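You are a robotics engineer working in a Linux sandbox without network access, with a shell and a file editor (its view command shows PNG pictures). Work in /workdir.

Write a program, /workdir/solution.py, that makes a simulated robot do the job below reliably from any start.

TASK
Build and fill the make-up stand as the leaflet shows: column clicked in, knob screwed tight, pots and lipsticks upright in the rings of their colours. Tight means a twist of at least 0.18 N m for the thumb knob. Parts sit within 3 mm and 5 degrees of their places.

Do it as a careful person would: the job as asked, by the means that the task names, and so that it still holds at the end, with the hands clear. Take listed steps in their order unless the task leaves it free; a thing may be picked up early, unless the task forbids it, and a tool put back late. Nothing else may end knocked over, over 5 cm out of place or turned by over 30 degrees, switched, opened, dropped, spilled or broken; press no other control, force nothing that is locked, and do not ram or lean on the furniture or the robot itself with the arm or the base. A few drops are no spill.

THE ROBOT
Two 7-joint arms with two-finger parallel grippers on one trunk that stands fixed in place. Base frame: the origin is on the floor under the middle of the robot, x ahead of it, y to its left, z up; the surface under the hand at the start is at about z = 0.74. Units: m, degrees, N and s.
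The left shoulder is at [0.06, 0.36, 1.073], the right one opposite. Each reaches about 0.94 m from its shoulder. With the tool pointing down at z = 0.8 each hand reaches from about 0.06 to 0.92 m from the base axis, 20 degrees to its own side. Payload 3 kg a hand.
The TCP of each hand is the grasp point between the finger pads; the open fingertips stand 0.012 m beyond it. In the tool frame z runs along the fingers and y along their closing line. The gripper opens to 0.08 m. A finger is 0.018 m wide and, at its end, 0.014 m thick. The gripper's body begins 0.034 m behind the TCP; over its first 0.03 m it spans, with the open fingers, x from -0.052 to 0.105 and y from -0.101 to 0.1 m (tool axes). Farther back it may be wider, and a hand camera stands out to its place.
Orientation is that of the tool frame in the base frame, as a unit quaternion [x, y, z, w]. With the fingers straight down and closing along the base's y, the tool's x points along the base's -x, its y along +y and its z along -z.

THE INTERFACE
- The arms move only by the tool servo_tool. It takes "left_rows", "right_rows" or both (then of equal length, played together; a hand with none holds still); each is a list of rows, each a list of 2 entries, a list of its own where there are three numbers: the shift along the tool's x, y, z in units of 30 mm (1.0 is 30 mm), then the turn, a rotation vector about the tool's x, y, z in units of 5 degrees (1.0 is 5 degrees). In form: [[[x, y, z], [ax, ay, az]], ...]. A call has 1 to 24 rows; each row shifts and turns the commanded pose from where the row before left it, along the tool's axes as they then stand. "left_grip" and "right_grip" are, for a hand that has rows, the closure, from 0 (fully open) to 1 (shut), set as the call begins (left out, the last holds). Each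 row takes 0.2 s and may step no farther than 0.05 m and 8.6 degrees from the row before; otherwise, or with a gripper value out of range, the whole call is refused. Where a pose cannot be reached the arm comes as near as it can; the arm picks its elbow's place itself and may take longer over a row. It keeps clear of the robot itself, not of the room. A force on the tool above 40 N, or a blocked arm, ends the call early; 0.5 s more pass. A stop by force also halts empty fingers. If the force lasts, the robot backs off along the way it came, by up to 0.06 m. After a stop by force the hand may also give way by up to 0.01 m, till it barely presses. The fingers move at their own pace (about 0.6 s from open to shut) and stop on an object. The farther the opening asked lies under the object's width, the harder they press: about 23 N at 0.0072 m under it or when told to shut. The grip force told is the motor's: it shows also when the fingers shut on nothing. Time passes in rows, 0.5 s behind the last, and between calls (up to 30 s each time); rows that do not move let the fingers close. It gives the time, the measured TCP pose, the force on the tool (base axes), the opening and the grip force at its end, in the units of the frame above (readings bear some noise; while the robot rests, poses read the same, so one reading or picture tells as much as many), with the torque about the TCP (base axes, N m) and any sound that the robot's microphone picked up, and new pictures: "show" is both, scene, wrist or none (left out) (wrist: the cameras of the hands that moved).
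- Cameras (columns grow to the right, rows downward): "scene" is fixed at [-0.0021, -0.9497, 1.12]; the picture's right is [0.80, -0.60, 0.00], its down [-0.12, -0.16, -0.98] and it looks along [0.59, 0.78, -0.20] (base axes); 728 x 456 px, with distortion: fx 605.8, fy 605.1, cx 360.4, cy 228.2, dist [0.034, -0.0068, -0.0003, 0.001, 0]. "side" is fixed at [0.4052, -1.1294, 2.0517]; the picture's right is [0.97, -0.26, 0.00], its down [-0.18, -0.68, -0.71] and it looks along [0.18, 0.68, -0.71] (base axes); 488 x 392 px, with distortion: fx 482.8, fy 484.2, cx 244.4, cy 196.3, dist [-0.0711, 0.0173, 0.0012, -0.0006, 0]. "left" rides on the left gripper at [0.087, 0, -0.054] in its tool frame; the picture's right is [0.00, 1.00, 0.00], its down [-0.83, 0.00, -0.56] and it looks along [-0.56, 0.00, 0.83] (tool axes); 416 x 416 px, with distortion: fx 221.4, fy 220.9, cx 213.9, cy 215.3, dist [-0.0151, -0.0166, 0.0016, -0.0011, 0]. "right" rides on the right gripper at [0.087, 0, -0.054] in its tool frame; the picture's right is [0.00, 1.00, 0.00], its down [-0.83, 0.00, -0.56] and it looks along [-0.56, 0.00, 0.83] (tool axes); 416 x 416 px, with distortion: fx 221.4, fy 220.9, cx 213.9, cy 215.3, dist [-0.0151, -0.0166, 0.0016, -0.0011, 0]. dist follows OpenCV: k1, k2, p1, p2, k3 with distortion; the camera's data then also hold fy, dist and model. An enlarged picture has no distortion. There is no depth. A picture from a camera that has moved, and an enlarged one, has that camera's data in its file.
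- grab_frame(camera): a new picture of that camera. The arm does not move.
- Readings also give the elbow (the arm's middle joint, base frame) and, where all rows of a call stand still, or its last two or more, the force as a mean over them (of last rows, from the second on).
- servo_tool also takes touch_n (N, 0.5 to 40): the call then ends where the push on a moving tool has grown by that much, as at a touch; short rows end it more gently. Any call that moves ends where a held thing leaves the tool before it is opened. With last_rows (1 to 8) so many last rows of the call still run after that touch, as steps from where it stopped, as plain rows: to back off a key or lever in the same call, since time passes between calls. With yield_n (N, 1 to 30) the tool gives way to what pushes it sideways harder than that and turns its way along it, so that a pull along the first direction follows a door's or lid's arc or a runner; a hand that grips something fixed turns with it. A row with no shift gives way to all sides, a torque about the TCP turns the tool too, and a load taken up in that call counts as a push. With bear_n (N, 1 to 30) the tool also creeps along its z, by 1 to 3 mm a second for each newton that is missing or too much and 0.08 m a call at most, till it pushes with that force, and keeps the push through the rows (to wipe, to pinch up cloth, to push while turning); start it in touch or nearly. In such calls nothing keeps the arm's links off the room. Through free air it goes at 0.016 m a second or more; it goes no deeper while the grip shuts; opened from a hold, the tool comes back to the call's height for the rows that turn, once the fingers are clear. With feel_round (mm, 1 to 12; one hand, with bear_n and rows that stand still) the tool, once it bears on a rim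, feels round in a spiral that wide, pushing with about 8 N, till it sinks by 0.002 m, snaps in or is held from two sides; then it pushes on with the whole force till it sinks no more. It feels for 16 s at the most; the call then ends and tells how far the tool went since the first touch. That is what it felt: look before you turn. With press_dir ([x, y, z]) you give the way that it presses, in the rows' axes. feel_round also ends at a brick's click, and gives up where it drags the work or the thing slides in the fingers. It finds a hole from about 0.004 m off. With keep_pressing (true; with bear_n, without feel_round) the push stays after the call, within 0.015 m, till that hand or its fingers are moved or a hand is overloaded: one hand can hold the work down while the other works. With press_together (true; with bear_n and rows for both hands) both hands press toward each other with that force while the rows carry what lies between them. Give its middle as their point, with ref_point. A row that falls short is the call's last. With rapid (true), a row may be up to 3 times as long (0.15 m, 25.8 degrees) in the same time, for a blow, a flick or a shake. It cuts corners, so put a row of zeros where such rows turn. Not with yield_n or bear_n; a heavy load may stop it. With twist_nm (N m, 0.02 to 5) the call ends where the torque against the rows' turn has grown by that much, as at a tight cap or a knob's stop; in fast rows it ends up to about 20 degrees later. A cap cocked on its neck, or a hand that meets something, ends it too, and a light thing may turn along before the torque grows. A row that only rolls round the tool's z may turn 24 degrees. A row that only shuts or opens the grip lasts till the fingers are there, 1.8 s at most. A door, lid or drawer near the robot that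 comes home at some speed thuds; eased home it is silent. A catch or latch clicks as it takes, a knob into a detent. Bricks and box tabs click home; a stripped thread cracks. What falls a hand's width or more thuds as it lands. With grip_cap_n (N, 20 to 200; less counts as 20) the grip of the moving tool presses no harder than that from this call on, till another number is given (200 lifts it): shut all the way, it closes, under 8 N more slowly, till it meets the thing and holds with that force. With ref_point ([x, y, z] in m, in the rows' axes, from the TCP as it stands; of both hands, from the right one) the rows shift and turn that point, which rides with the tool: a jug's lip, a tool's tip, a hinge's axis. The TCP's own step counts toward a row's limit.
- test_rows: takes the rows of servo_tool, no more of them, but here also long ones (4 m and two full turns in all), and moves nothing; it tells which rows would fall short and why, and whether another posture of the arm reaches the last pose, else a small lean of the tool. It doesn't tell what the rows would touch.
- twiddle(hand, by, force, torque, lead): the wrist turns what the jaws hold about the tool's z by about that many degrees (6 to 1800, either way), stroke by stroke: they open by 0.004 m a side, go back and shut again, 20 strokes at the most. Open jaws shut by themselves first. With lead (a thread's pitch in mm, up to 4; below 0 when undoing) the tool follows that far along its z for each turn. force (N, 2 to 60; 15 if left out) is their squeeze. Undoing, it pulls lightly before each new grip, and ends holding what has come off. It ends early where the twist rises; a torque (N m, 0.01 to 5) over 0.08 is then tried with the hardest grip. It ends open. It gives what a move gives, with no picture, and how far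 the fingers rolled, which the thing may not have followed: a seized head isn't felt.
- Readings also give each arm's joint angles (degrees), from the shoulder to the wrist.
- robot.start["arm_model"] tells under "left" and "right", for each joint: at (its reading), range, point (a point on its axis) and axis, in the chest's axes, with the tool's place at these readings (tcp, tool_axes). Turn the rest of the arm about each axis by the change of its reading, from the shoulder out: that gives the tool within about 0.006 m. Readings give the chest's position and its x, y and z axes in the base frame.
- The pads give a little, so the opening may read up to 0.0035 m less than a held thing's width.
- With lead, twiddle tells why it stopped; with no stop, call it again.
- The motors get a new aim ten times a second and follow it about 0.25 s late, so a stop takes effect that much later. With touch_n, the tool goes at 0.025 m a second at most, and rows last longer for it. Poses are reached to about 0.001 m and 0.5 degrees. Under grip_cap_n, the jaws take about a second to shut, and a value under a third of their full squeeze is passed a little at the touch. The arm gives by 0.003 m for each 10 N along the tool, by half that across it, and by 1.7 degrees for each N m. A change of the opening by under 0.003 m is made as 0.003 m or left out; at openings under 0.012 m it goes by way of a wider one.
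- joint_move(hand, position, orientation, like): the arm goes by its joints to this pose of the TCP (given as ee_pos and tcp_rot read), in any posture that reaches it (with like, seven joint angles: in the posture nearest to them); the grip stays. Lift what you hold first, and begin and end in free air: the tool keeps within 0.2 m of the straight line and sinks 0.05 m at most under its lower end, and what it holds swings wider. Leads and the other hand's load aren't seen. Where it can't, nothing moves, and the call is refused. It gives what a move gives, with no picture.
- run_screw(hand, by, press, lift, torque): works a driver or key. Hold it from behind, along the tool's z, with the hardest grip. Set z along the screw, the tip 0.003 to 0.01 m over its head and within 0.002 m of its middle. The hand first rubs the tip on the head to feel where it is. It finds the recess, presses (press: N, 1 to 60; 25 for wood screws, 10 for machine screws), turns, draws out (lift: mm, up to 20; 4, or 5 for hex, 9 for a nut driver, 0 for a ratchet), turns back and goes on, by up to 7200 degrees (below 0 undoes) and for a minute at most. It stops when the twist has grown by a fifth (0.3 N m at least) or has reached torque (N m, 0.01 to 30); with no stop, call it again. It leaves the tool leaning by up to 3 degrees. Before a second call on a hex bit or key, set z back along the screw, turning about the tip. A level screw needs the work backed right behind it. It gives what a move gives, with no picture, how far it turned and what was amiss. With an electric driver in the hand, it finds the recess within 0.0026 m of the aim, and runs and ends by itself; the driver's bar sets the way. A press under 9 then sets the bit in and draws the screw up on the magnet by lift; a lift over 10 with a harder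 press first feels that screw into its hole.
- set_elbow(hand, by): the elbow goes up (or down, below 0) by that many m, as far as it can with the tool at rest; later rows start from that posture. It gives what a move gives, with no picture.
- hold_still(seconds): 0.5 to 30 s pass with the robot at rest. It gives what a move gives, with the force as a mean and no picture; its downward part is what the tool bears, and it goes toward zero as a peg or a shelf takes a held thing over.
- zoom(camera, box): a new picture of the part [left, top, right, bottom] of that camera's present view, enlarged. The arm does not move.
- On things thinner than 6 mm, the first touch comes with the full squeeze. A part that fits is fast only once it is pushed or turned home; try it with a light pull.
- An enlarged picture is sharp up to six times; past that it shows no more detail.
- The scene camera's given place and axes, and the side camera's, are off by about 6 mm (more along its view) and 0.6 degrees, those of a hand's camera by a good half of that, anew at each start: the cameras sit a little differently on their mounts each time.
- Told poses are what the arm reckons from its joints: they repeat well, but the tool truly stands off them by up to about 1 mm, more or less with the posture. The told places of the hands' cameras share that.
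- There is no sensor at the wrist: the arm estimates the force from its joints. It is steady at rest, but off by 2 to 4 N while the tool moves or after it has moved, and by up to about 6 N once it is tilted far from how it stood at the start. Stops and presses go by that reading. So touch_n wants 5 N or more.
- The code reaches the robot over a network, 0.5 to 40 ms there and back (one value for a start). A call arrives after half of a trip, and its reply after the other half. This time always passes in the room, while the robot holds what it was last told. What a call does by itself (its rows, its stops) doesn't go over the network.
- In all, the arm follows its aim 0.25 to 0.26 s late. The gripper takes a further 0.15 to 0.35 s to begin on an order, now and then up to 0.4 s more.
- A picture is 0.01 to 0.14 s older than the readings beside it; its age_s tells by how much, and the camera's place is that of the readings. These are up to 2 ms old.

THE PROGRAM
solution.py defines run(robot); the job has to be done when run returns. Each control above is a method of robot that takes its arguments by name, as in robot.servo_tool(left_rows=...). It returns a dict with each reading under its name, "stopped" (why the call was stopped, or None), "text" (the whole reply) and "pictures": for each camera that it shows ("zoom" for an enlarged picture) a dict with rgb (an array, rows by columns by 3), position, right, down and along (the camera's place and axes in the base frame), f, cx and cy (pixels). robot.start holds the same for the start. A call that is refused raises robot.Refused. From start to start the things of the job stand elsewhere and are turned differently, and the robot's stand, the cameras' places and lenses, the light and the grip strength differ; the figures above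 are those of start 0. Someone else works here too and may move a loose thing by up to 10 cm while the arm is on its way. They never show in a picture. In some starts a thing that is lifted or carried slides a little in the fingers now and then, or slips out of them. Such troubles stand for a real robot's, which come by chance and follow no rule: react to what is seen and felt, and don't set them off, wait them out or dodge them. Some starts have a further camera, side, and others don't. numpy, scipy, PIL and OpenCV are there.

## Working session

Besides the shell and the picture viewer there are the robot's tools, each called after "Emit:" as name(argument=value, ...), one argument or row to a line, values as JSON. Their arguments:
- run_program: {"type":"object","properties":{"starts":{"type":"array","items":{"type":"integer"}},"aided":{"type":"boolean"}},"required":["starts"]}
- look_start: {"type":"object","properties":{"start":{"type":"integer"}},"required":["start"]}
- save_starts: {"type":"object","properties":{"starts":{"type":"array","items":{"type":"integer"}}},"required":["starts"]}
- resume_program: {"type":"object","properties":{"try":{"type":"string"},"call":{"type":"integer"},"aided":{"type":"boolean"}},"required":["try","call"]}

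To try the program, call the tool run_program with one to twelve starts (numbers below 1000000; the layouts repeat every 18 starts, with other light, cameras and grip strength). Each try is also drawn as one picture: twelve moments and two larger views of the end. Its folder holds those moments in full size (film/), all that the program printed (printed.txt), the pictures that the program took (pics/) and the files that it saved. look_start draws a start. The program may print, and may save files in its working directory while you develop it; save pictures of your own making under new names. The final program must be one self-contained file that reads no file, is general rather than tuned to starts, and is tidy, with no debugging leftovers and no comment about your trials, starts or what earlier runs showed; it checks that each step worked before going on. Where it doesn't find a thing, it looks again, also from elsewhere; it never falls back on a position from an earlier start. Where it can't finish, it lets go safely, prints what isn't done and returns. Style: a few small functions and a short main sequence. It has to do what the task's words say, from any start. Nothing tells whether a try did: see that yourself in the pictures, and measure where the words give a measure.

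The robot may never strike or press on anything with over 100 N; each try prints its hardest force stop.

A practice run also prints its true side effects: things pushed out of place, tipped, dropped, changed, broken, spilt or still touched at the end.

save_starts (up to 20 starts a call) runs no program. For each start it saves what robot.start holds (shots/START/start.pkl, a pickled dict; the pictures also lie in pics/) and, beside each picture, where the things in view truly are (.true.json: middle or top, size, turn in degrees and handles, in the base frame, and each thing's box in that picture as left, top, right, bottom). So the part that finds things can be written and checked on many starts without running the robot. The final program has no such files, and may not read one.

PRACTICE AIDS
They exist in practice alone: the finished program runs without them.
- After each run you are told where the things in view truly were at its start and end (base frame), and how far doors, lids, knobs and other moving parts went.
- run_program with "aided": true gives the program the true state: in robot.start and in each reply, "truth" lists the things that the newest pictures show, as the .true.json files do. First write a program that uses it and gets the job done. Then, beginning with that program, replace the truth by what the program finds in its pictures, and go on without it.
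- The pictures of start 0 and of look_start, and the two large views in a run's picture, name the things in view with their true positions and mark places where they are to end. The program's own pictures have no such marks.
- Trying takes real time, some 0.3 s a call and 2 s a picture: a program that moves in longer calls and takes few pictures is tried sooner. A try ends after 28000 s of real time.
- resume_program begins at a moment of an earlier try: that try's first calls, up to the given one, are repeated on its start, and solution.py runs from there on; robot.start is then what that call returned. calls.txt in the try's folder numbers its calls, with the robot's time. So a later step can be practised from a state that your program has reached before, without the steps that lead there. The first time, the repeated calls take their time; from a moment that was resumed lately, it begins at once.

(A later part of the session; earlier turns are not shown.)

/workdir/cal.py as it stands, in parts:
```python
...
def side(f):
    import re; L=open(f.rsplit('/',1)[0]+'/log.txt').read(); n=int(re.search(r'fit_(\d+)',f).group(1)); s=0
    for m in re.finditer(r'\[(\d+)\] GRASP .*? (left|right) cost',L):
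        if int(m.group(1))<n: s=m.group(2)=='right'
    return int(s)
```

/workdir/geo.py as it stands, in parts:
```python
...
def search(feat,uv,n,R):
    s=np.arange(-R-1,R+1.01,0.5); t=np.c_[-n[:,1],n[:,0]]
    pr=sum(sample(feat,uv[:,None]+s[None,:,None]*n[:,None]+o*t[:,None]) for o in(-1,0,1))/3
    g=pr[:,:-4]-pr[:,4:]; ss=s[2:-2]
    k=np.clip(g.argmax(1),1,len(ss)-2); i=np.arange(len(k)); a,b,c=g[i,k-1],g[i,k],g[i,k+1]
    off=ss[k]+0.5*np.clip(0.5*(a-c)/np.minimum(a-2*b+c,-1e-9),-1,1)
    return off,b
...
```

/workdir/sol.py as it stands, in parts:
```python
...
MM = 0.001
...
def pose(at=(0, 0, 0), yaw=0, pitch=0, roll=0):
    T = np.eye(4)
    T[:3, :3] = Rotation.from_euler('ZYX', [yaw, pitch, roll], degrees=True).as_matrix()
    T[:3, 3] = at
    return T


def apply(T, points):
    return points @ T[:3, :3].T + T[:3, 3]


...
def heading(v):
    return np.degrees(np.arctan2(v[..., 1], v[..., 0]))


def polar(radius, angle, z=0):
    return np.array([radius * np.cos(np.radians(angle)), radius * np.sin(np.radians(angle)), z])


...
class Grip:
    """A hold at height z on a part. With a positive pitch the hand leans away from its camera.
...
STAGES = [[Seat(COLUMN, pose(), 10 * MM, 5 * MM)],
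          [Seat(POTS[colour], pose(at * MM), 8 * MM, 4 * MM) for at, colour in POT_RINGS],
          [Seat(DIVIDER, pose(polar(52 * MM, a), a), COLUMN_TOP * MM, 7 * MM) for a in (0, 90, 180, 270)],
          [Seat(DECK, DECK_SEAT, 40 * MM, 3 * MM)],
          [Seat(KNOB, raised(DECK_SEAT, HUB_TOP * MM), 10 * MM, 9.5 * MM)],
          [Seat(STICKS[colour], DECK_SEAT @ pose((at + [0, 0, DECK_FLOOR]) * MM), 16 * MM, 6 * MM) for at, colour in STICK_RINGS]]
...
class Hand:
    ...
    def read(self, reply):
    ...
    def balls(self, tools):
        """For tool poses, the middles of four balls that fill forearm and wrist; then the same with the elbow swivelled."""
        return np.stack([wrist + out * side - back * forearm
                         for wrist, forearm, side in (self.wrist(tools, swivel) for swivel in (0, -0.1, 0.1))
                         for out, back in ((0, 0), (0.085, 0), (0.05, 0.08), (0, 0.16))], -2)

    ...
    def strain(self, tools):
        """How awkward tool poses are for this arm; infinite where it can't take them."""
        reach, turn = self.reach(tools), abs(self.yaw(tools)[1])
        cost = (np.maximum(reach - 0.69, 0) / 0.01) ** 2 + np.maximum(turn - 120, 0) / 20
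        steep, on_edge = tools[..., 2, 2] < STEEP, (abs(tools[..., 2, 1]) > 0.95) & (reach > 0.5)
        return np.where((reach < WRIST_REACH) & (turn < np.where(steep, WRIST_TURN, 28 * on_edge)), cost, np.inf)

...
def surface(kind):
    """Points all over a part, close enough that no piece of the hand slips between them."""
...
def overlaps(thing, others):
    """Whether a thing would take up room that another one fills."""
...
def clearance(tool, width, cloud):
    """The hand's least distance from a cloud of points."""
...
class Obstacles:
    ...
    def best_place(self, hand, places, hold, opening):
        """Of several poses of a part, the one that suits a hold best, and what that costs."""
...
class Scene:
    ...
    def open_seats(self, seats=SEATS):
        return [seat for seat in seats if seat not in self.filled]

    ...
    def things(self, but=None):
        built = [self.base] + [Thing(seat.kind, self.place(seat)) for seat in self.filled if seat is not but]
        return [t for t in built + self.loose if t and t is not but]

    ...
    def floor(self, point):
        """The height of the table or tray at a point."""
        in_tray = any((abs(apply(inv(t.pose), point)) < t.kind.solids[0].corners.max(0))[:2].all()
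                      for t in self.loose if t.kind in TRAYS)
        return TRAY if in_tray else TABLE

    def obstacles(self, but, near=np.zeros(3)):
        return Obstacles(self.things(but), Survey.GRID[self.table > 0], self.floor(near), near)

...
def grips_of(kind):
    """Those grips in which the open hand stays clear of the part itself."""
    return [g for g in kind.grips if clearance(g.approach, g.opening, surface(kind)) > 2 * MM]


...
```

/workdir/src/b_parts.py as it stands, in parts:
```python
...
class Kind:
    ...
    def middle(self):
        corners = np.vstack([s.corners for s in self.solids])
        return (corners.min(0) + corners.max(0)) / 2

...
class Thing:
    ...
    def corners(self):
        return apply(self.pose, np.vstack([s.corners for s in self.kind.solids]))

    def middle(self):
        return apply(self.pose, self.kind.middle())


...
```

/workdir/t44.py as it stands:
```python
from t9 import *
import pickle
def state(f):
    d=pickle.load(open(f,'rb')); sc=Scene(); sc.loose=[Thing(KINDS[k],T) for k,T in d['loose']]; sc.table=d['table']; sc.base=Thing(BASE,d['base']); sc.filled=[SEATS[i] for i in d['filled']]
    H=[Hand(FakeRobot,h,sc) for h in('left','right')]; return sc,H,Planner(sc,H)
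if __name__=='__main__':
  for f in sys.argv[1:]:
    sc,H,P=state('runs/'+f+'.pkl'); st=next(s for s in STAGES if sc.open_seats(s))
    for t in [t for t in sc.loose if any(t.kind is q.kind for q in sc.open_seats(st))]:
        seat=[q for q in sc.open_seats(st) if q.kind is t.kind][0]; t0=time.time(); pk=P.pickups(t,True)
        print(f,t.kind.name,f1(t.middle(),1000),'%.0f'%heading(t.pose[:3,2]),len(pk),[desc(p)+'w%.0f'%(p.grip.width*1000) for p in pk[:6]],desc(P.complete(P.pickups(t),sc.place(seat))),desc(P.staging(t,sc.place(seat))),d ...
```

```bash
cd /workdir; sed -n 140,274p src/d_hand.py; python3 mont.py /tmp/a.png 2 1.0 $(ls runs/035_start266/film/* | tail -1) $(ls runs/035_start270/film/* | tail -1) $(ls runs/035_start272/film/* | tail -1) $(ls runs/035_start267/film/* | tail -1); ls runs/035_start266/film/
```

```text
    def route(self, goal, edge):
        """Poses from here to the goal. The last joint stays inside its range.

        A load keeps its lean, and is carried low and well inside the table's edge.
        """
        start, end = (np.r_[T[:3, 3], sum(self.yaw(T))] for T in (self.pose, goal))
        first, last = (inv(pose(place[:3], place[3])) @ T for place, T in ((start, self.pose), (end, goal)))
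        turn, length = abs(end[3] - start[3]) + norm(turn_of(inv(first) @ last)), norm(end[:3] - start[:3])
        shares = np.linspace(0, 1, 2 + int(max(length / 0.03, turn / 7.5)))
        places = start + shares[:, None] * (end - start)
        if self.load:
            places[:, 0] += np.clip(edge + 0.19 - places[:, 0], 0, np.minimum(shares, 1 - shares) * length)
            places[:, 2] = places[:, 2].min()
        return np.array([self.within_reach(pose(p[:3], p[3]) @ between(first, last, s)) for p, s in zip(places, shares)])

    def glide(self, corners):
        stopped = self.follow([T for a, b in zip([self.pose, *corners], corners) for T in steps_between(a, b, 0.035, 8)])
        self.check_load()
        if stopped or norm(self.pose[:3, 3] - corners[-1][:3, 3]) > 0.02:
            raise Trouble(f'the {self.side} hand did not get there')

    def travel(self, goal):
        """Goes up, across over all that stands in the way, and down."""
        obstacles = self.scene.obstacles(self.load)
        route = self.route(goal, obstacles.front)
        needs = maximum_filter(route[:, 2, 3] + obstacles.rise(self, route), 3)
        route[:, 2, 3] = np.minimum(np.maximum.accumulate(needs), np.maximum.accumulate(needs[::-1])[::-1])
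        route = [self.within_reach(T) for T in route]
        route.append(goal)
        for leg in np.array_split(route, 1 + len(route) // 14):
            if self.elbow[1] > 0.45 or (abs(self.joints[2]) > 20 or abs(self.joints[4]) > 100) and not self.load:
                self.glide([raised(leg[0], 0.02 * bool(self.load))])
                self.straighten()
            self.glide(leg)

    def park(self):
        rest = pose((0.45, 0.46 * self.sign, 1.08)) @ DOWN
        if norm(self.pose - rest) > 0.05:
            self.travel(rest)

    def check_load(self):
        if self.load and self.width < self.held_width - 2 * MM:
            name, self.load = self.load.kind.name, None
            raise Trouble(f'the {name} has slipped out of the fingers')

    def release(self):
        self.load = None
        self.set_width(self.width + 12 * MM)
        self.move(standoff(self.pose), 5 * MM)
        self.lift()

    def let_go(self):
        """Puts back what the hand still holds, and withdraws it upward."""
        self.follow([self.pose])
        with suppress(Trouble):
            self.check_load()
            if self.load:
                self.travel(raised(self.origin, 0.03))
        if self.load:
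            self.lower(raised(self.pose, self.origin[2, 3] - self.pose[2, 3]))
        if self.pose[2, 3] < TABLE + 0.24:
            self.release()
        self.load = None

    def sink(self, goal, play):
        """Lowers the held part into a hole, feeling round where it catches. Returns whether it is down."""
        for _ in range(2):
            if self.lower(goal, slowly=0.05) < play:
                return True
            self.check_load()
            self.follow([self.pose] * 2, bear_n=8, feel_round=4, press_dir=(-self.pose[2, :3]).tolist())
            goal = raised(self.pose, goal[2, 3] - self.pose[2, 3])
        return self.lower(goal, slowly=0.05) < play

    def click(self):
        for force in (15, 26, 34, 34):
            self.lower(self.pose, 12 * MM, force)
            if 'snap' in self.sounds:
                return
        raise Trouble('the column does not click in')

    def screw(self, height):
        """Runs the held knob down its thread, to that height of the tool, and makes sure it is tight."""
        self.load = None
        for _ in range(5):
            if self.read(self.robot.twiddle(hand=self.side, by=1080, force=20, torque=0.25, lead=1.25))['stopped']:
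                break
        self.set_width(0)
        slack = self.twist
        for _ in range(20):
            self.follow([self.pose @ pose(yaw=2)] * 4)
            if self.twist - slack > 0.28 and self.pose[2, 3] < height + 6 * MM:
                return
        raise Trouble('the knob does not get tight')

    def zoom(self, points=None):
        """A picture that frames the points, or a wide one."""
        frame = [28, 0, 388, 360]
        if points is not None:
            local = apply(inv(self.pose @ self.mount), points)
            uv = (local[:, :2] / np.maximum(local[:, 2:], 0.02) * 221 + 211).clip(0, 416)
            half = np.clip(np.ptp(uv, axis=0).max() / 2 * 1.12 + 12, 35, 208)
            middle = ((uv.min(0) + uv.max(0)) / 2).clip(half, 416 - half)
            frame = [*(middle - half).tolist(), *(middle + half).tolist()]
        return self.robot.zoom(camera=self.side, box=frame)['pictures']['zoom']

    def look(self, points=None):
        bulk = [Solid(box(x, np.array(y) * side, z)) for x, y, z in hand_boxes(self.width)[:3] for side in (1, -1)]
        bulk.append(Solid(box((-21, 21), (-102, 102), (-50, -35))))
        return View(self.zoom(points), self.pose @ self.mount, self.gain, [Thing(Kind('hand', bulk), self.pose)])

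    def calibrate(self):
        """Finds how the camera truly sits on the hand, from the finger pads in its picture."""
        views = [View(self.zoom(apply(self.pose, box((-12, 12), (34 * side, 58 * side), (-10, 14)))), MOUNT, 1.0)
                 for side in (1, -1)]
        trials = [Thing(pad_edges(self.width), pose(at)) for at in box((-4, 4), (-4, 4), (-5, 5))]
        for pads in trials:
            fit([pads], views, 4, 0.05, search=5 * MM)
        best = max(trials, key=lambda pads: fit([pads], views, 4, 0.5, search=1 * MM, frame=MOUNT))
        self.mount = inv(best.pose) @ MOUNT

    def survey(self, count):
        """Views of the stand and of this hand's half of the table, from other places at each count."""
        views, (dx, dy) = [], ((0, 0), (-0.04, -0.04), (0.02, -0.08))[count % 3]
        self.set_width(OPEN)
        for x, y in ((0.66, 0.06), (0.72, 0.25), (0.68, 0.42)):
            self.travel(pose((x + dx, y * self.sign + 0.05 + dy, 1.05)) @ DOWN)
            if not views:
                self.gain = self.gain * self.look().balance()
                views += [self.look(self.scene.outline())] if self.scene.base else []
            views.append(self.look())
        self.park()
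        return views


00_0s.png
01_66s.png
02_105s.png
03_171s.png
04_259s.png
05_371s.png
06_512s.png
07_767s.png
08_996s.png
09_1229s.png
10_1449s.png
11_1638s.png
```

View /tmp/a.png

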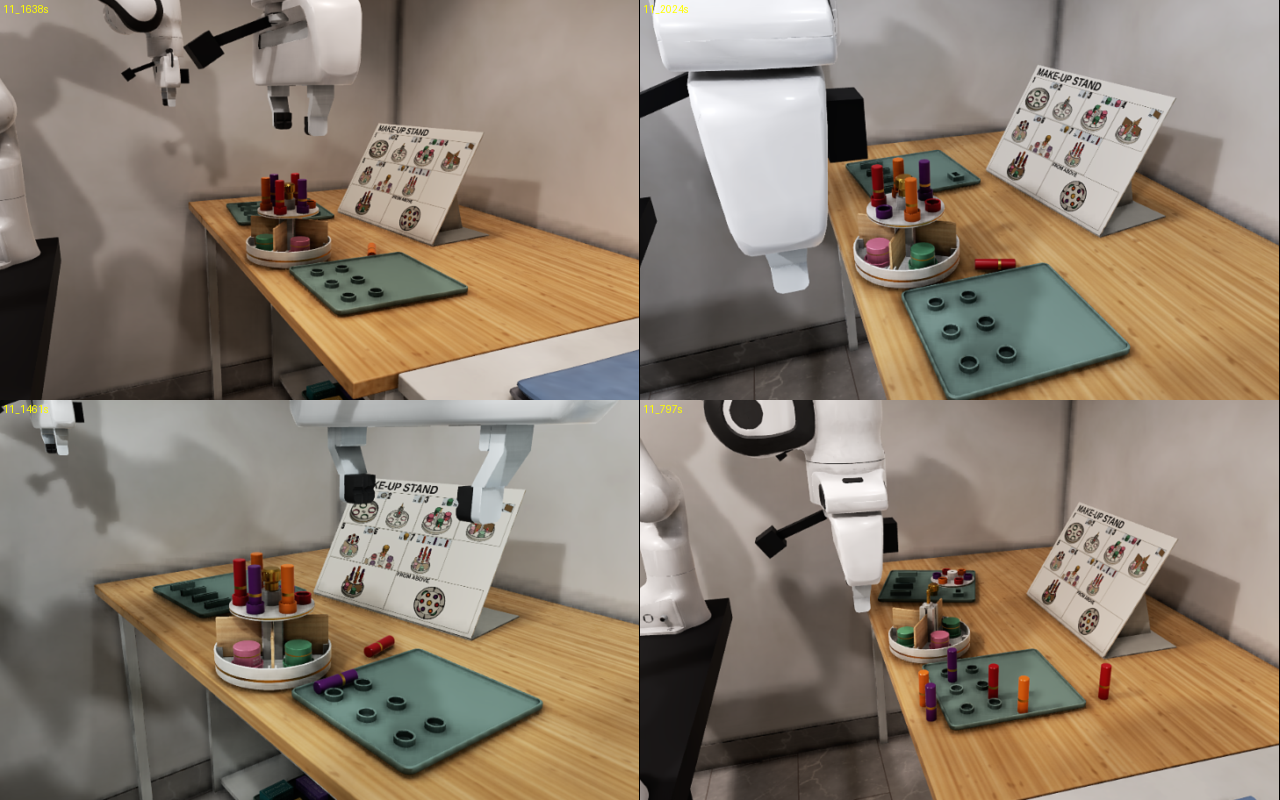

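```bash
cd /workdir; cat > t53.py <<'E'
# any lean direction at all for a pinch at the part's middle / ends?
from t44 import *
for f in sys.argv[1:]:
  sc,H,P=state('runs/'+f+'.pkl'); st=next(s for s in STAGES if sc.open_seats(s)); print(f,'base',f1(sc.base.pose[:3,3],1000))
  t=[t for t in sc.loose if any(t.kind is q.kind for q in sc.open_seats(st))][0]
  for bare in (0,1):
    if bare: sc.filled=[s for s in sc.filled if 'lipstick' not in s.kind.name]
    ob=sc.obstacles(t,t.middle())
    for w in (0,.04):
      R=[]
      for h in H:
        for z in (10,36,62):
          p=apply(t.pose,np.array([0,0,z*MM])) if t.kind is not DIVIDER else t.middle(); p[2]=.757 if w else .773
          for d in range(-180,180,10):
            for lean in range(0,55,5):
              for spin in ((0,180) if w else range(0,360,30)):
                T=pose(p,d,180-lean)@pose(yaw=spin)
                if np.isfinite(h.strain(T)):
                    g=ob.gap(T,h.balls(T),w)
                    if g>2.5*MM: R.append((round(g*1000),h.side[0],z,d,lean,spin))
      print(bare,w,'head %.0f'%heading(t.pose[:3,2]),len(R),sorted(R)[::-1][:6])
E
python3 t53.py 035_start266/state_766 035_start270/state_782 035_start272/state_644 035_start267/state_369
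```

```text
035_start266/state_766 base (645.3 116.2 760.5)
0 0 head 61 133 [(14, 'r', 10, 80, 30, 0), (13, 'r', 10, 70, 30, 330), (12, 'r', 10, 80, 35, 0), (12, 'r', 10, 70, 25, 330), (11, 'r', 10, 80, 30, 330), (11, 'r', 10, 80, 30, 150)]
0 0.04 head 61 1 [(4, 'r', 10, 80, 30, 0)]
1 0 head 61 793 [(22, 'l', 62, 10, 10, 180), (22, 'l', 62, 0, 10, 180), (22, 'l', 62, -10, 10, 180), (22, 'l', 62, -20, 10, 180), (22, 'l', 62, -30, 10, 180), (22, 'l', 62, -50, 10, 0)]
1 0.04 head 61 24 [(6, 'l', 62, 0, 10, 180), (6, 'l', 62, -10, 10, 180), (6, 'l', 62, -20, 10, 180), (6, 'l', 62, -30, 10, 180), (5, 'l', 62, -10, 10, 0), (5, 'l', 62, -60, 15, 0)]
035_start270/state_782 base (647.7  17.5 758.4)
0 0 head 159 910 [(21, 'r', 36, 130, 10, 210), (21, 'r', 36, 130, 10, 30), (21, 'r', 36, 100, 20, 180), (21, 'r', 36, 100, 20, 0), (21, 'r', 36, 100, 15, 180), (21, 'r', 36, 100, 15, 0)]
0 0.04 head 159 81 [(6, 'r', 10, 90, 10, 0), (5, 'r', 62, 130, 20, 0), (5, 'r', 62, 120, 20, 0), (5, 'r', 62, 110, 20, 180), (5, 'r', 62, 110, 20, 0), (5, 'r', 62, 100, 20, 180)]
1 0 head 159 1696 [(21, 'r', 36, 130, 10, 210), (21, 'r', 36, 130, 10, 30), (21, 'r', 36, 100, 20, 180), (21, 'r', 36, 100, 20, 0), (21, 'r', 36, 100, 15, 180), (21, 'r', 36, 100, 15, 0)]
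1 0.04 head 159 113 [(6, 'r', 62, 110, 10, 0), (6, 'r', 62, 110, 5, 0), (6, 'r', 36, 110, 10, 180), (6, 'r', 36, 110, 10, 0), (6, 'r', 36, 110, 5, 180), (6, 'r', 36, 110, 5, 0)]
035_start272/state_644 base (645.9  17.1 757.3)
0 0 head 14 361 [(21, 'r', 10, 90, 10, 330), (21, 'r', 10, 90, 10, 270), (21, 'r', 10, 90, 10, 150), (20, 'r', 10, 100, 40, 180), (20, 'r', 10, 100, 35, 180), (20, 'r', 10, 100, 30, 180)]
0 0.04 head 14 5 [(5, 'r', 10, 90, 20, 0), (4, 'r', 36, 80, 30, 0), (4, 'r', 10, 90, 30, 0), (4, 'r', 10, 90, 25, 0), (4, 'r', 10, 90, 15, 0)]
1 0 head 14 562 [(22, 'r', 10, 80, 5, 330), (22, 'r', 10, 80, 5, 300), (22, 'r', 10, 80, 5, 270), (22, 'r', 10, 80, 5, 240), (22, 'r', 10, 80, 5, 150), (22, 'r', 10, 80, 5, 60)]
1 0.04 head 14 7 [(5, 'r', 10, 90, 20, 0), (4, 'r', 36, 80, 30, 0), (4, 'r', 36, 50, 15, 0), (4, 'r', 10, 90, 30, 0), (4, 'r', 10, 90, 25, 0), (4, 'r', 10, 90, 15, 0)]
035_start267/state_369 base (649.6  15.1 758.8)
0 0 head -118 2502 [(20, 'l', 62, -100, 40, 180), (20, 'l', 62, -100, 35, 180), (20, 'l', 62, -110, 50, 180), (20, 'l', 62, -110, 45, 180), (20, 'l', 62, -110, 40, 180), (20, 'l', 62, -110, 35, 180)]
0 0.04 head -118 252 [(7, 'l', 62, 40, 0, 0), (7, 'l', 62, 30, 0, 0), (7, 'l', 62, -140, 0, 180), (7, 'l', 62, -150, 0, 180), (7, 'l', 36, 40, 0, 0), (7, 'l', 36, 30, 0, 0)]
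1 0 head -118 2502 [(20, 'l', 62, -100, 40, 180), (20, 'l', 62, -100, 35, 180), (20, 'l', 62, -110, 50, 180), (20, 'l', 62, -110, 45, 180), (20, 'l', 62, -110, 40, 180), (20, 'l', 62, -110, 35, 180)]
1 0.04 head -118 252 [(7, 'l', 62, 40, 0, 0), (7, 'l', 62, 30, 0, 0), (7, 'l', 62, -140, 0, 180), (7, 'l', 62, -150, 0, 180), (7, 'l', 36, 40, 0, 0), (7, 'l', 36, 30, 0, 0)]
```

```bash
cd /workdir; for s in 266 268 269 270 271 272 275; do echo "== $s"; grep -E "DROP |Looking|TROUBLE" runs/035_start$s/log.txt | cut -c1-110 | head -12; done; cat lg.sh
```

```text
== 266
[87] DROP pink pot (638.7 172.3 869.3)
[89] TROUBLE the pink pot has slipped out of the fingers elbow y 0.581
[382] DROP red lipstick (582.8 -31.6 841.1)
[384] TROUBLE the red lipstick has slipped out of the fingers elbow y 0.581
[426] DROP purple lipstick (731.9 -35.8 876.9)
[428] TROUBLE the purple lipstick has slipped out of the fingers elbow y 0.581
[521] DROP orange lipstick (732.2 -3.3 876.1)
[523] TROUBLE the orange lipstick has slipped out of the fingers elbow y 0.581
[617] TROUBLE something is in the way to the red lipstick elbow y 0.581
[711] TROUBLE the orange lipstick is out of reach elbow y 0.581
[742] TROUBLE the orange lipstick is out of reach elbow y 0.581
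[766] TROUBLE the orange lipstick is out of reach elbow y 0.581
== 268
[176] DROP green pot (729.5 -106.1 857.3)
[178] TROUBLE the green pot has slipped out of the fingers elbow y 0.434
[447] DROP purple lipstick (642.8 -361.7 848.1)
[449] TROUBLE the purple lipstick has slipped out of the fingers elbow y 0.434
[544] DROP orange lipstick (618.9 -272.6 875.8)
[546] TROUBLE the orange lipstick has slipped out of the fingers elbow y 0.434
[634] DROP red lipstick (885.7 -324.6 876.8)
[636] TROUBLE the red lipstick has slipped out of the fingers elbow y 0.434
[871] TROUBLE the red lipstick does not come nearer elbow y 0.434
[1097] TROUBLE the orange lipstick is not to be seen elbow y 0.434
[1152] TROUBLE the orange lipstick is not to be seen elbow y 0.434
[1200] TROUBLE the orange lipstick is not to be seen elbow y 0.434
== 269
[45] TROUBLE something is in the way to the column elbow y 0.390
[316] DROP divider (730.1 373.6 875.9)
[318] TROUBLE the divider has slipped out of the fingers elbow y 0.428
[527] DROP purple lipstick (729.8 -43.7 921.7)
[529] TROUBLE the purple lipstick has slipped out of the fingers elbow y 0.428
[645] DROP orange lipstick (635.4 -122.6 893.8)
[647] TROUBLE the orange lipstick has slipped out of the fingers elbow y 0.428
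[733] TROUBLE the orange lipstick has slipped out of the fingers elbow y 0.428
[816] DROP orange lipstick (730.1 -310.2 876.1)
[818] TROUBLE the orange lipstick has slipped out of the fingers elbow y 0.428
[925] TROUBLE the purple lipstick is not to be seen elbow y 0.428
[985] TROUBLE the purple lipstick is not to be seen elbow y 0.428
== 270
[133] DROP green pot (861.0 -66.3 804.3)
[135] TROUBLE the green pot has slipped out of the fingers elbow y 0.416
[210] TROUBLE the pink pot has slipped out of the fingers elbow y 0.416
[455] DROP red lipstick (726.2 -43.6 944.0)
[457] TROUBLE the red lipstick has slipped out of the fingers elbow y 0.416
[495] DROP red lipstick (584.7 -225.6 810.5)
[497] TROUBLE the red lipstick has slipped out of the fingers elbow y 0.416
[560] DROP purple lipstick (573.7 -135.2 876.2)
[562] TROUBLE the purple lipstick has slipped out of the fingers elbow y 0.416
[724] TROUBLE the red lipstick is out of reach elbow y 0.416
[782] TROUBLE the red lipstick is out of reach elbow y 0.416
[830] TROUBLE the red lipstick is out of reach elbow y 0.416
== 271
[360] DROP divider (631.2 341.3 875.2)
[362] TROUBLE the divider has slipped out of the fingers elbow y 0.393
[639] DROP red lipstick (636.0 -231.7 817.8)
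[641] TROUBLE the red lipstick has slipped out of the fingers elbow y 0.417
[728] DROP orange lipstick (575.2 -233.2 825.9)
[730] TROUBLE the orange lipstick has slipped out of the fingers elbow y 0.417
[902] DROP orange lipstick (687.3 212.1 875.1)
[904] TROUBLE the orange lipstick has slipped out of the fingers elbow y 0.417
== 272
[190] DROP green pot (686.1 160.6 857.3)
[192] TROUBLE the green pot has slipped out of the fingers elbow y 0.485
[434] DROP red lipstick (729.8 -83.7 902.2)
[436] TROUBLE the red lipstick has slipped out of the fingers elbow y 0.485
[528] DROP purple lipstick (729.5 -137.4 876.8)
[530] TROUBLE the purple lipstick has slipped out of the fingers elbow y 0.485
[614] TROUBLE the red lipstick is out of reach elbow y 0.485
[644] TROUBLE the red lipstick is out of reach elbow y 0.485
[668] TROUBLE the red lipstick is out of reach elbow y 0.485
[696] TROUBLE the red lipstick is out of reach elbow y 0.485
[722] TROUBLE the red lipstick is out of reach elbow y 0.485
[746] TROUBLE the red lipstick is out of reach elbow y 0.485
== 275
[265] DROP divider (698.7 393.5 876.0)
[267] TROUBLE the divider has slipped out of the fingers elbow y 0.403
[407] TROUBLE the divider does not go in elbow y 0.403
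[445] TROUBLE the fingers missed the divider elbow y 0.403
[616] DROP red lipstick (764.6 -264.6 833.0)
[618] TROUBLE the red lipstick has slipped out of the fingers elbow y 0.403
[658] DROP red lipstick (764.6 -264.5 832.6)
[660] TROUBLE the red lipstick has slipped out of the fingers elbow y 0.403
[747] DROP orange lipstick (732.3 -120.6 898.3)
[749] TROUBLE the orange lipstick has slipped out of the fingers elbow y 0.403
# usage: lg.sh run start from to
awk -F'[][]' -v a=$3 -v b=$4 '$2>=a && $2<=b' runs/$1_start$2/log.txt | grep -v 'set_e' | sed 's/stops so far: [0-9]*//' | cut -c1-${5:-230}
```

```bash
cd /workdir; cat t36.py; ls runs | cut -c1-3 | uniq -c | tr '\n' ' '; cat tr.py
```

```text
import glob,re
for d in sorted(glob.glob('runs/03[3-9]*/log.txt')):
    L=open(d).read().split('\n'); g=0; n=0
    for i,l in enumerate(L):
        if 'GRASP' in l: g=l; n+=1
        if 'TROUBLE' in l and 'slipped' in l:
            s=[x for x in L[max(0,i-6):i] if 'left the tool' in x]; nxt=[x for x in L[i:] if 'SURVEY' in x][:1]
            at=re.search(r'\(([-\d. ]+)\) F',s[0])[1] if s else '?'
            print(d[5:8],d[14:17],'#%d'%n,re.sub(r' (cost|dir|cam|reach|tilt) \S+','',g).replace('GRASP ',''),'->',l.split(']')[0][1:],at,'|',re.sub(r"[',]",'',nxt[0].split('SURVEY')[1])[:110] if nxt else '')
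      1 002       1 003       1 005       9 006       9 007       1 008       1 009       1 010       1 011       1 012       1 013       1 014       1 015       1 016       1 017      10 018       1 019      10 020       1 021       1 022      10 023       1 024       1 025      10 026      10 027      10 028       1 029       1 030      10 031       2 032      10 033       1 034       8 035 # short account of logs: troubles with what led to them
import sys,glob,re
n=int(sys.argv[2]) if len(sys.argv)>2 else 0
for d in sorted(glob.glob('runs/%s*'%sys.argv[1]),key=lambda d:int(d.split('start')[1])):
    L=open(d+'/log.txt').read().split('\n'); s=int(d.split('start')[1]); g=''
    try: last=open(d+'/printed.txt').read().strip().split('\n')[-1][:90]
    except: last='?'
    print('==',s,'L%d'%(s%18),'grasps',sum('GRASP' in l for l in L),'feel',sum('feel_=' in l for l in L),last)
    for i,l in enumerate(L):
        if 'GRASP' in l: g=l
        if 'leant' in l or 'blocked' in l or 'a force' in l: print('   !!',l[:190])
        if 'TROUBLE' in l:
            print('  ',re.sub(r' (cost|dir|cam|reach) \S+','',g)[:70].replace('GRASP ',''),'->',re.sub(' elbow y 0.[34].*','',l.replace('TROUBLE ',''))[:110])
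            for k in range(max(0,i-n),i): print('        ',L[k][:170])
```

```bash
cd /workdir; cat > t54.py <<'E'
import glob,re
N=0
for d in sorted(glob.glob('runs/0[123]*/log.txt')):
    if d[5:8] in('034','035') or d[5:8]<'018': continue
    L=open(d).read().split('\n'); g=''; N+=1
    if any('DROP' in l for l in L): N-=1; continue
    for i,l in enumerate(L):
        if 'GRASP' in l: g=l
        if 'TROUBLE' in l and 'slipped' in l:
            s=[x for x in L[max(0,i-6):i] if 'left the tool' in x]
            at=re.search(r'\(([-\d. ]+)\) F',s[0]) if s else None
            print(d[5:8],d[14:17],re.sub(r'\.\d','',re.sub(r' (cost|dir|cam|reach|tilt) \S+','',g).replace('GRASP ','').split(']')[-1])[:48],'->',re.sub(r'\.\d','',at[1]) if at else '?')
print(N)
E
python3 t54.py
```

```text
018 111  column left at (895 357 770) -> ?
018 111  column left at (898 350 770) -> ?
018 111  column left at (903 345 770) -> ?
018 111  column left at (910 341 769) -> ?
018 112  column left at (886 345 767) -> ?
018 114  column left at (906 218 767) -> ?
018 115  column left at (878 145 767) -> ?
018 115  green pot right at (868 -96 774) -> 839 -104 1000
018 115  divider left at (683 410 808) -> 681 410 888
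018 122  red lipstick right at (920 -209 807) -> 756 -134 999
020 127  green pot right at (762 -272 776) -> 761 -270 842
020 127  divider left at (596 387 810) -> 596 385 891
020 130  green pot right at (804 -159 777) -> 636 121 829
020 135  green pot right at (740 -178 781) -> 739 -179 829
023 146  column right at (643 220 759) -> 450 461 1079
023 151  divider left at (707 355 803) -> 685 151 917
023 158  deck left at (823 567 772) -> 799 466 880
027 181  divider left at (624 448 803) -> 607 130 929
027 183  green pot right at (917 -143 773) -> 683 -399 873
027 193  orange lipstick left at (655 -175 797) -> 651 -127 906
027 195  divider left at (699 510 810) -> 698 510 889
027 195  knob left at (736 322 773) -> 736 320 857
031 230  red lipstick left at (584 -30 790) -> 584 -29 869
031 241  column left at (824 214 761) -> 825 213 841
031 241  divider left at (707 354 803) -> 625 103 933
031 243  red lipstick right at (710 -256 797) -> 666 -117 917
031 251  green pot right at (890 -62 773) -> 892 -61 854
031 251  orange lipstick right at (622 -278 797) -> 663 -114 959
033 254  orange lipstick right at (686 -175 797) -> 687 -175 859
033 255  deck left at (765 443 772) -> 767 444 810
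033 259  pink pot right at (802 -356 776) -> 731 -160 869
033 259  divider left at (697 411 810) -> 730 180 902
033 264  purple lipstick right at (585 -392 790) -> 725 -278 888
73
```

```bash
cd /workdir; cat > t55.py <<'E'
from t44 import *
import sol
f=sys.argv[1]; sc,H,P=state('runs/'+f+'.pkl'); st=STAGES[-1]
t=[t for t in sc.loose if any(t.kind is q.kind for q in sc.open_seats(st))][0]; sc.loose=[x for x in sc.loose if x is t or 'lipstick' not in x.kind.name]
K=t.kind; G0=grips_of(K)
def sk(sks): return [g for g in [Grip(36+e*(22-.25*abs(s)),20,5,side*p,b,skew=s,rough=True) for e in(-1,0,1) for b in (6,10) for side in(1,-1) for p in (45,52,62,70,80,90,100,110,118,128,135) for s in sks] if clearance(g.approach,g.opening,surface(K))>2*MM]
G1=sk((25,-25)); G2=sk((45,-45)); print(len(G0),len(G1),len(G2))
def ok(G):
    ob=sc.obstacles(t,t.middle())
    for h in H:
        for g in G:
            if np.isfinite(ob.best_place(h,t.pose@K.likes,g.approach,g.opening)[0]): return True
    return False
rng=np.random.default_rng(1); b0=sc.base.pose.copy(); full=[s for s in sc.filled if s not in st]; C=Counter(); n=0
while n<70:
    xy=b0[:2,3]+rng.uniform([-.1,-.25],[.24,.2]); sc.base.pose=b0
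    if norm(xy-b0[:2,3])>.26: continue
    t.pose=pose((*xy,sc.floor(np.r_[xy,.74])),rng.uniform(0,360))@K.rests[1]
    if overlaps(t,sc.things(t)): continue
    n+=1; k=rng.integers(0,6); sc.filled=full+[st[i] for i in rng.permutation(6)[:k]]
    r='cur' if ok(G0) else 's25' if ok(G1) else 's45' if ok(G2) else 'no'; s='-'
    if r!='cur':
        s='none'
        for d in (.04,.08,.12):
            sc.base.pose=pose((0,d,0))@b0
            if not overlaps(t,sc.things(t)) and ok(G0): s='shove%d'%(d*1000); break
        print(f1(xy,1000),'%.0f'%heading(t.pose[:3,2]),k,r,s)
    C[r]+=1; C[s]+=1
print(C)
E
(timeout 550 python3 t55.py 035_start270/state_782 > /tmp/m1.txt &  timeout 550 python3 t55.py 035_start266/state_766 > /tmp/m2.txt; wait); cat /tmp/m1.txt /tmp/m2.txt
```

```text
184 264 264
(803.9   9.6) 119 4 no shove120
(837.6  34.3) 94 2 s25 none
(763.0 -61.3) -99 3 s25 shove40
(878.1 116.1) -75 4 s25 none
(783.5   2.2) 111 3 no none
(805.5 -70.6) -129 5 s25 shove40
(840.5  97.0) -143 1 no none
(875.1  10.5) -81 0 no none
(872.1 125.9) -118 5 no none
(845.0 -44.1) 30 2 s45 shove40
(875.6  58.1) -19 0 no none
(876.4 -26.4) -59 0 no shove120
(712.7 -63.2) -136 4 no shove80
(884.9  94.4) -48 1 no none
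(791.2  17.9) 152 0 s25 shove40
Counter({'cur': 55, '-': 55, 'no': 9, 'none': 8, 's25': 5, 'shove40': 4, 'shove120': 2, 's45': 1, 'shove80': 1})
184 264 264
(801.4 108.3) 119 4 no shove80
(771.3  71.3) -149 2 no shove80
(781.1 100.9) 111 3 s45 shove40
(803.1  28.1) -129 5 no shove40
(872.6 109.2) -81 0 s25 none
(873.2 156.7) -19 0 s25 none
(710.2  35.5) -136 4 no shove120
(789.0  10.2) -110 1 no shove40
(778.8  14.4) -142 4 no shove40
Counter({'cur': 61, '-': 61, 'no': 6, 'shove40': 4, 'shove80': 2, 's25': 2, 'none': 2, 's45': 1, 'shove120': 1})
```

```bash
cd /workdir; grep -E "SURVEY|GRASP|TROUBLE" runs/035_start268/log.txt | awk -F'[][]' '$2>=630 && $2<=1080' | sed "s/[',]//g" | cut -c1-220; cat > t56.py <<'E'
from t44 import *
for n in (695,751,811,871,917,977,1037):
    sc,H,P=state('runs/035_start268/state_%03d.pkl'%n)
    print(n,[(t.kind.name,f1(t.middle(),1000),'%.0f'%heading(t.pose[:3,2])) for t in sc.loose if 'lips' in t.kind.name])
E
python3 t56.py; sh lg.sh 035 268 695 712 170
```

```text
[636] TROUBLE the red lipstick has slipped out of the fingers elbow y 0.434
[695] SURVEY 4 loose 15 filled; down: [(red lipstick (935.3 -257.0 750.0))]
[751] SURVEY 4 loose 15 filled; down: [(red lipstick (910.9 -263.6 750.0))]
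[811] SURVEY 4 loose 15 filled; down: [(red lipstick (894.4 -272.0 750.0))]
[871] SURVEY 4 loose 15 filled; down: [(red lipstick (895.0 -273.2 750.0))]
[871] TROUBLE the red lipstick does not come nearer elbow y 0.434
[917] SURVEY 4 loose 15 filled; down: [(red lipstick (894.8 -273.4 750.0))]
[977] SURVEY 4 loose 15 filled; down: [(red lipstick (886.7 -278.5 750.0))]
[1037] SURVEY 4 loose 15 filled; down: [(red lipstick (888.0 -283.1 750.0))]
[1037] GRASP red lipstick right cost 29.1 tilt 30 dir -14 cam 166 reach 0.677 at (882.2 -281.6 760.4)
[1053] GRASP red lipstick right cost 12.9 tilt 38 dir -40 cam -40 reach 0.635 at (815.3 -476.0 757.9)
[1071] GRASP red lipstick right cost 4.8 tilt 15 dir 180 cam 180 reach 0.544 at (620.0 -480.0 790.0)
695 [('red lipstick', '(935.3 -257.0 750.0)', '50')]
751 [('red lipstick', '(910.9 -263.6 750.0)', '49')]
811 [('red lipstick', '(894.4 -272.0 750.0)', '59')]
871 [('red lipstick', '(895.0 -273.2 750.0)', '59')]
917 [('red lipstick', '(894.8 -273.4 750.0)', '59')]
977 [('red lipstick', '(886.7 -278.5 750.0)', '67')]
1037 [('red lipstick', '(888.0 -283.1 750.0)', '76')]
[695] survey seat red lipstick m0.79 True (0.2 0.0 0.0)
[695] survey seat purple lipstick m0.84 True (-0.3 -1.7 0.0)
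[695] survey seat orange lipstick m0.79 True (-0.7 -0.6 0.0)
[695] survey seat red lipstick m0.00 False (-0.6 -1.5 0.0)
[695] survey seat purple lipstick m0.90 True (0.6 -0.1 0.0)
[695] survey seat orange lipstick m0.00 False (-0.9 -0.2 0.0)
[695] SURVEY 4 loose 15 filled; down: [('red lipstick', '(935.3 -257.0 750.0)')]
[695] NUDGE red lipstick
[700] fit lipstick m0.89 (4.2 -0.1 -0.0) (0.0 0.0 0.0) at (916.2 -284.5 750.0) 
[702] lower -0.5 (1.5 0.1) Fz 0
```

```bash
cd /workdir; cat > t57.py <<'E'
from t44 import *
f=sys.argv[1]; sc,H,P=state('runs/'+f+'.pkl'); st=STAGES[-1]
t=[t for t in sc.loose if any(t.kind is q.kind for q in sc.open_seats(st))][0]; sc.loose=[x for x in sc.loose if x is t or 'lipstick' not in x.kind.name]
K=t.kind; G0=grips_of(K)
def sk(sks): return [g for g in [Grip(36+e*(22-.25*abs(s)),20,5,side*p,b,skew=s,rough=True) for e in(-1,1) for b in (8,) for side in(1,-1) for p in (52,62,75,90,105,118,128) for s in sks] if clearance(g.approach,g.opening,surface(K))>2*MM]
G1=sk((20,-20,40,-40)); print(len(G0),len(G1))
def ok(G):
    ob=sc.obstacles(t,t.middle())
    return any(np.isfinite(ob.best_place(h,t.pose@K.likes,g.approach,g.opening)[0]) for h in H for g in G)
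def press():
    ob=sc.obstacles(t,t.middle())
    for h in H:
        T=np.array([pose((*apply(t.pose,np.array([0,0,z*MM]))[:2],t.corners()[:,2].max()+.015),d,180-l)@pose(yaw=s) for z in (14,58) for d in range(0,360,20) for l in (0,10,20,30,40) for s in (0,180)])
        if np.isfinite(ob.best_place(h,T,pose(),0)[0]): return True
    return False
def out(G):
    start,tree=t.pose,sc.obstacles(t).tree; B=list(range(0,360,30))
    try:
      if not press(): return 'nopress'
      for d in (.03,.06,.09,.12):
        for b in list(B):
            t.pose=pose(polar(d,b))@start
            if tree.query(apply(t.pose,surface(K)))[0].min()<4*MM: B.remove(b)
            elif ok(G): return 'drag%d'%(d*1000)
            elif not press(): B.remove(b)
      return 'none'
    finally: t.pose=start
rng=np.random.default_rng(1); b0=sc.base.pose.copy(); full=[s for s in sc.filled if s not in st]; C=Counter(); n=0
while n<70:
    xy=b0[:2,3]+rng.uniform([-.1,-.25],[.24,.2]); sc.base.pose=b0
    if norm(xy-b0[:2,3])>.26: continue
    t.pose=pose((*xy,sc.floor(np.r_[xy,.74])),rng.uniform(0,360))@K.rests[1]
    if overlaps(t,sc.things(t)): continue
    n+=1; k=rng.integers(0,6); sc.filled=full+[st[i] for i in rng.permutation(6)[:k]]
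    if not ok(G0): t0=time.time(); print(f1(xy,1000),'%.0f'%heading(t.pose[:3,2]),k,out(G0),'skew' if ok(G1) else out(G0+G1),'%.0fs'%(time.time()-t0),flush=True)
E
(timeout 550 python3 t57.py 035_start270/state_782 > /tmp/m1.txt &  timeout 550 python3 t57.py 035_start266/state_766 > /tmp/m2.txt; wait); cat /tmp/m1.txt /tmp/m2.txt; python3 t49.py 035_start272/state_644
```

```text
184 112
(803.9   9.6) 119 4 drag60 drag30 19s
(837.6  34.3) 94 2 drag30 drag30 6s
(763.0 -61.3) -99 3 drag30 skew 1s
(878.1 116.1) -75 4 drag30 skew 3s
(783.5   2.2) 111 3 drag30 drag30 11s
(805.5 -70.6) -129 5 none skew 8s
(840.5  97.0) -143 1 drag30 drag30 1s
(875.1  10.5) -81 0 nopress nopress 0s
(872.1 125.9) -118 5 drag30 drag30 4s
(845.0 -44.1) 30 2 drag90 skew 10s
(875.6  58.1) -19 0 drag60 drag30 13s
(876.4 -26.4) -59 0 nopress nopress 0s
(712.7 -63.2) -136 4 none none 12s
(884.9  94.4) -48 1 drag30 drag30 5s
(791.2  17.9) 152 0 drag60 drag60 20s
184 112
(801.4 108.3) 119 4 drag30 drag30 7s
(771.3  71.3) -149 2 drag30 drag30 2s
(781.1 100.9) 111 3 drag30 drag30 1s
(803.1  28.1) -129 5 drag120 drag30 11s
(872.6 109.2) -81 0 drag30 skew 3s
(873.2 156.7) -19 0 drag30 skew 1s
(710.2  35.5) -136 4 none none 11s
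(789.0  10.2) -110 1 none none 0s
(778.8  14.4) -142 4 none skew 7s
035_start272/state_644 red lipstick (829.3 -42.1 750.0) 14 twice - None 2s
035_start272/state_644 purple lipstick (671.2 -117.5 757.0) -179 twice r21.9/t0 ('gc10.0', (36.0, 72), '(671.2 -117.5 769.0)', '(793.8 -432.3)') 67s
```

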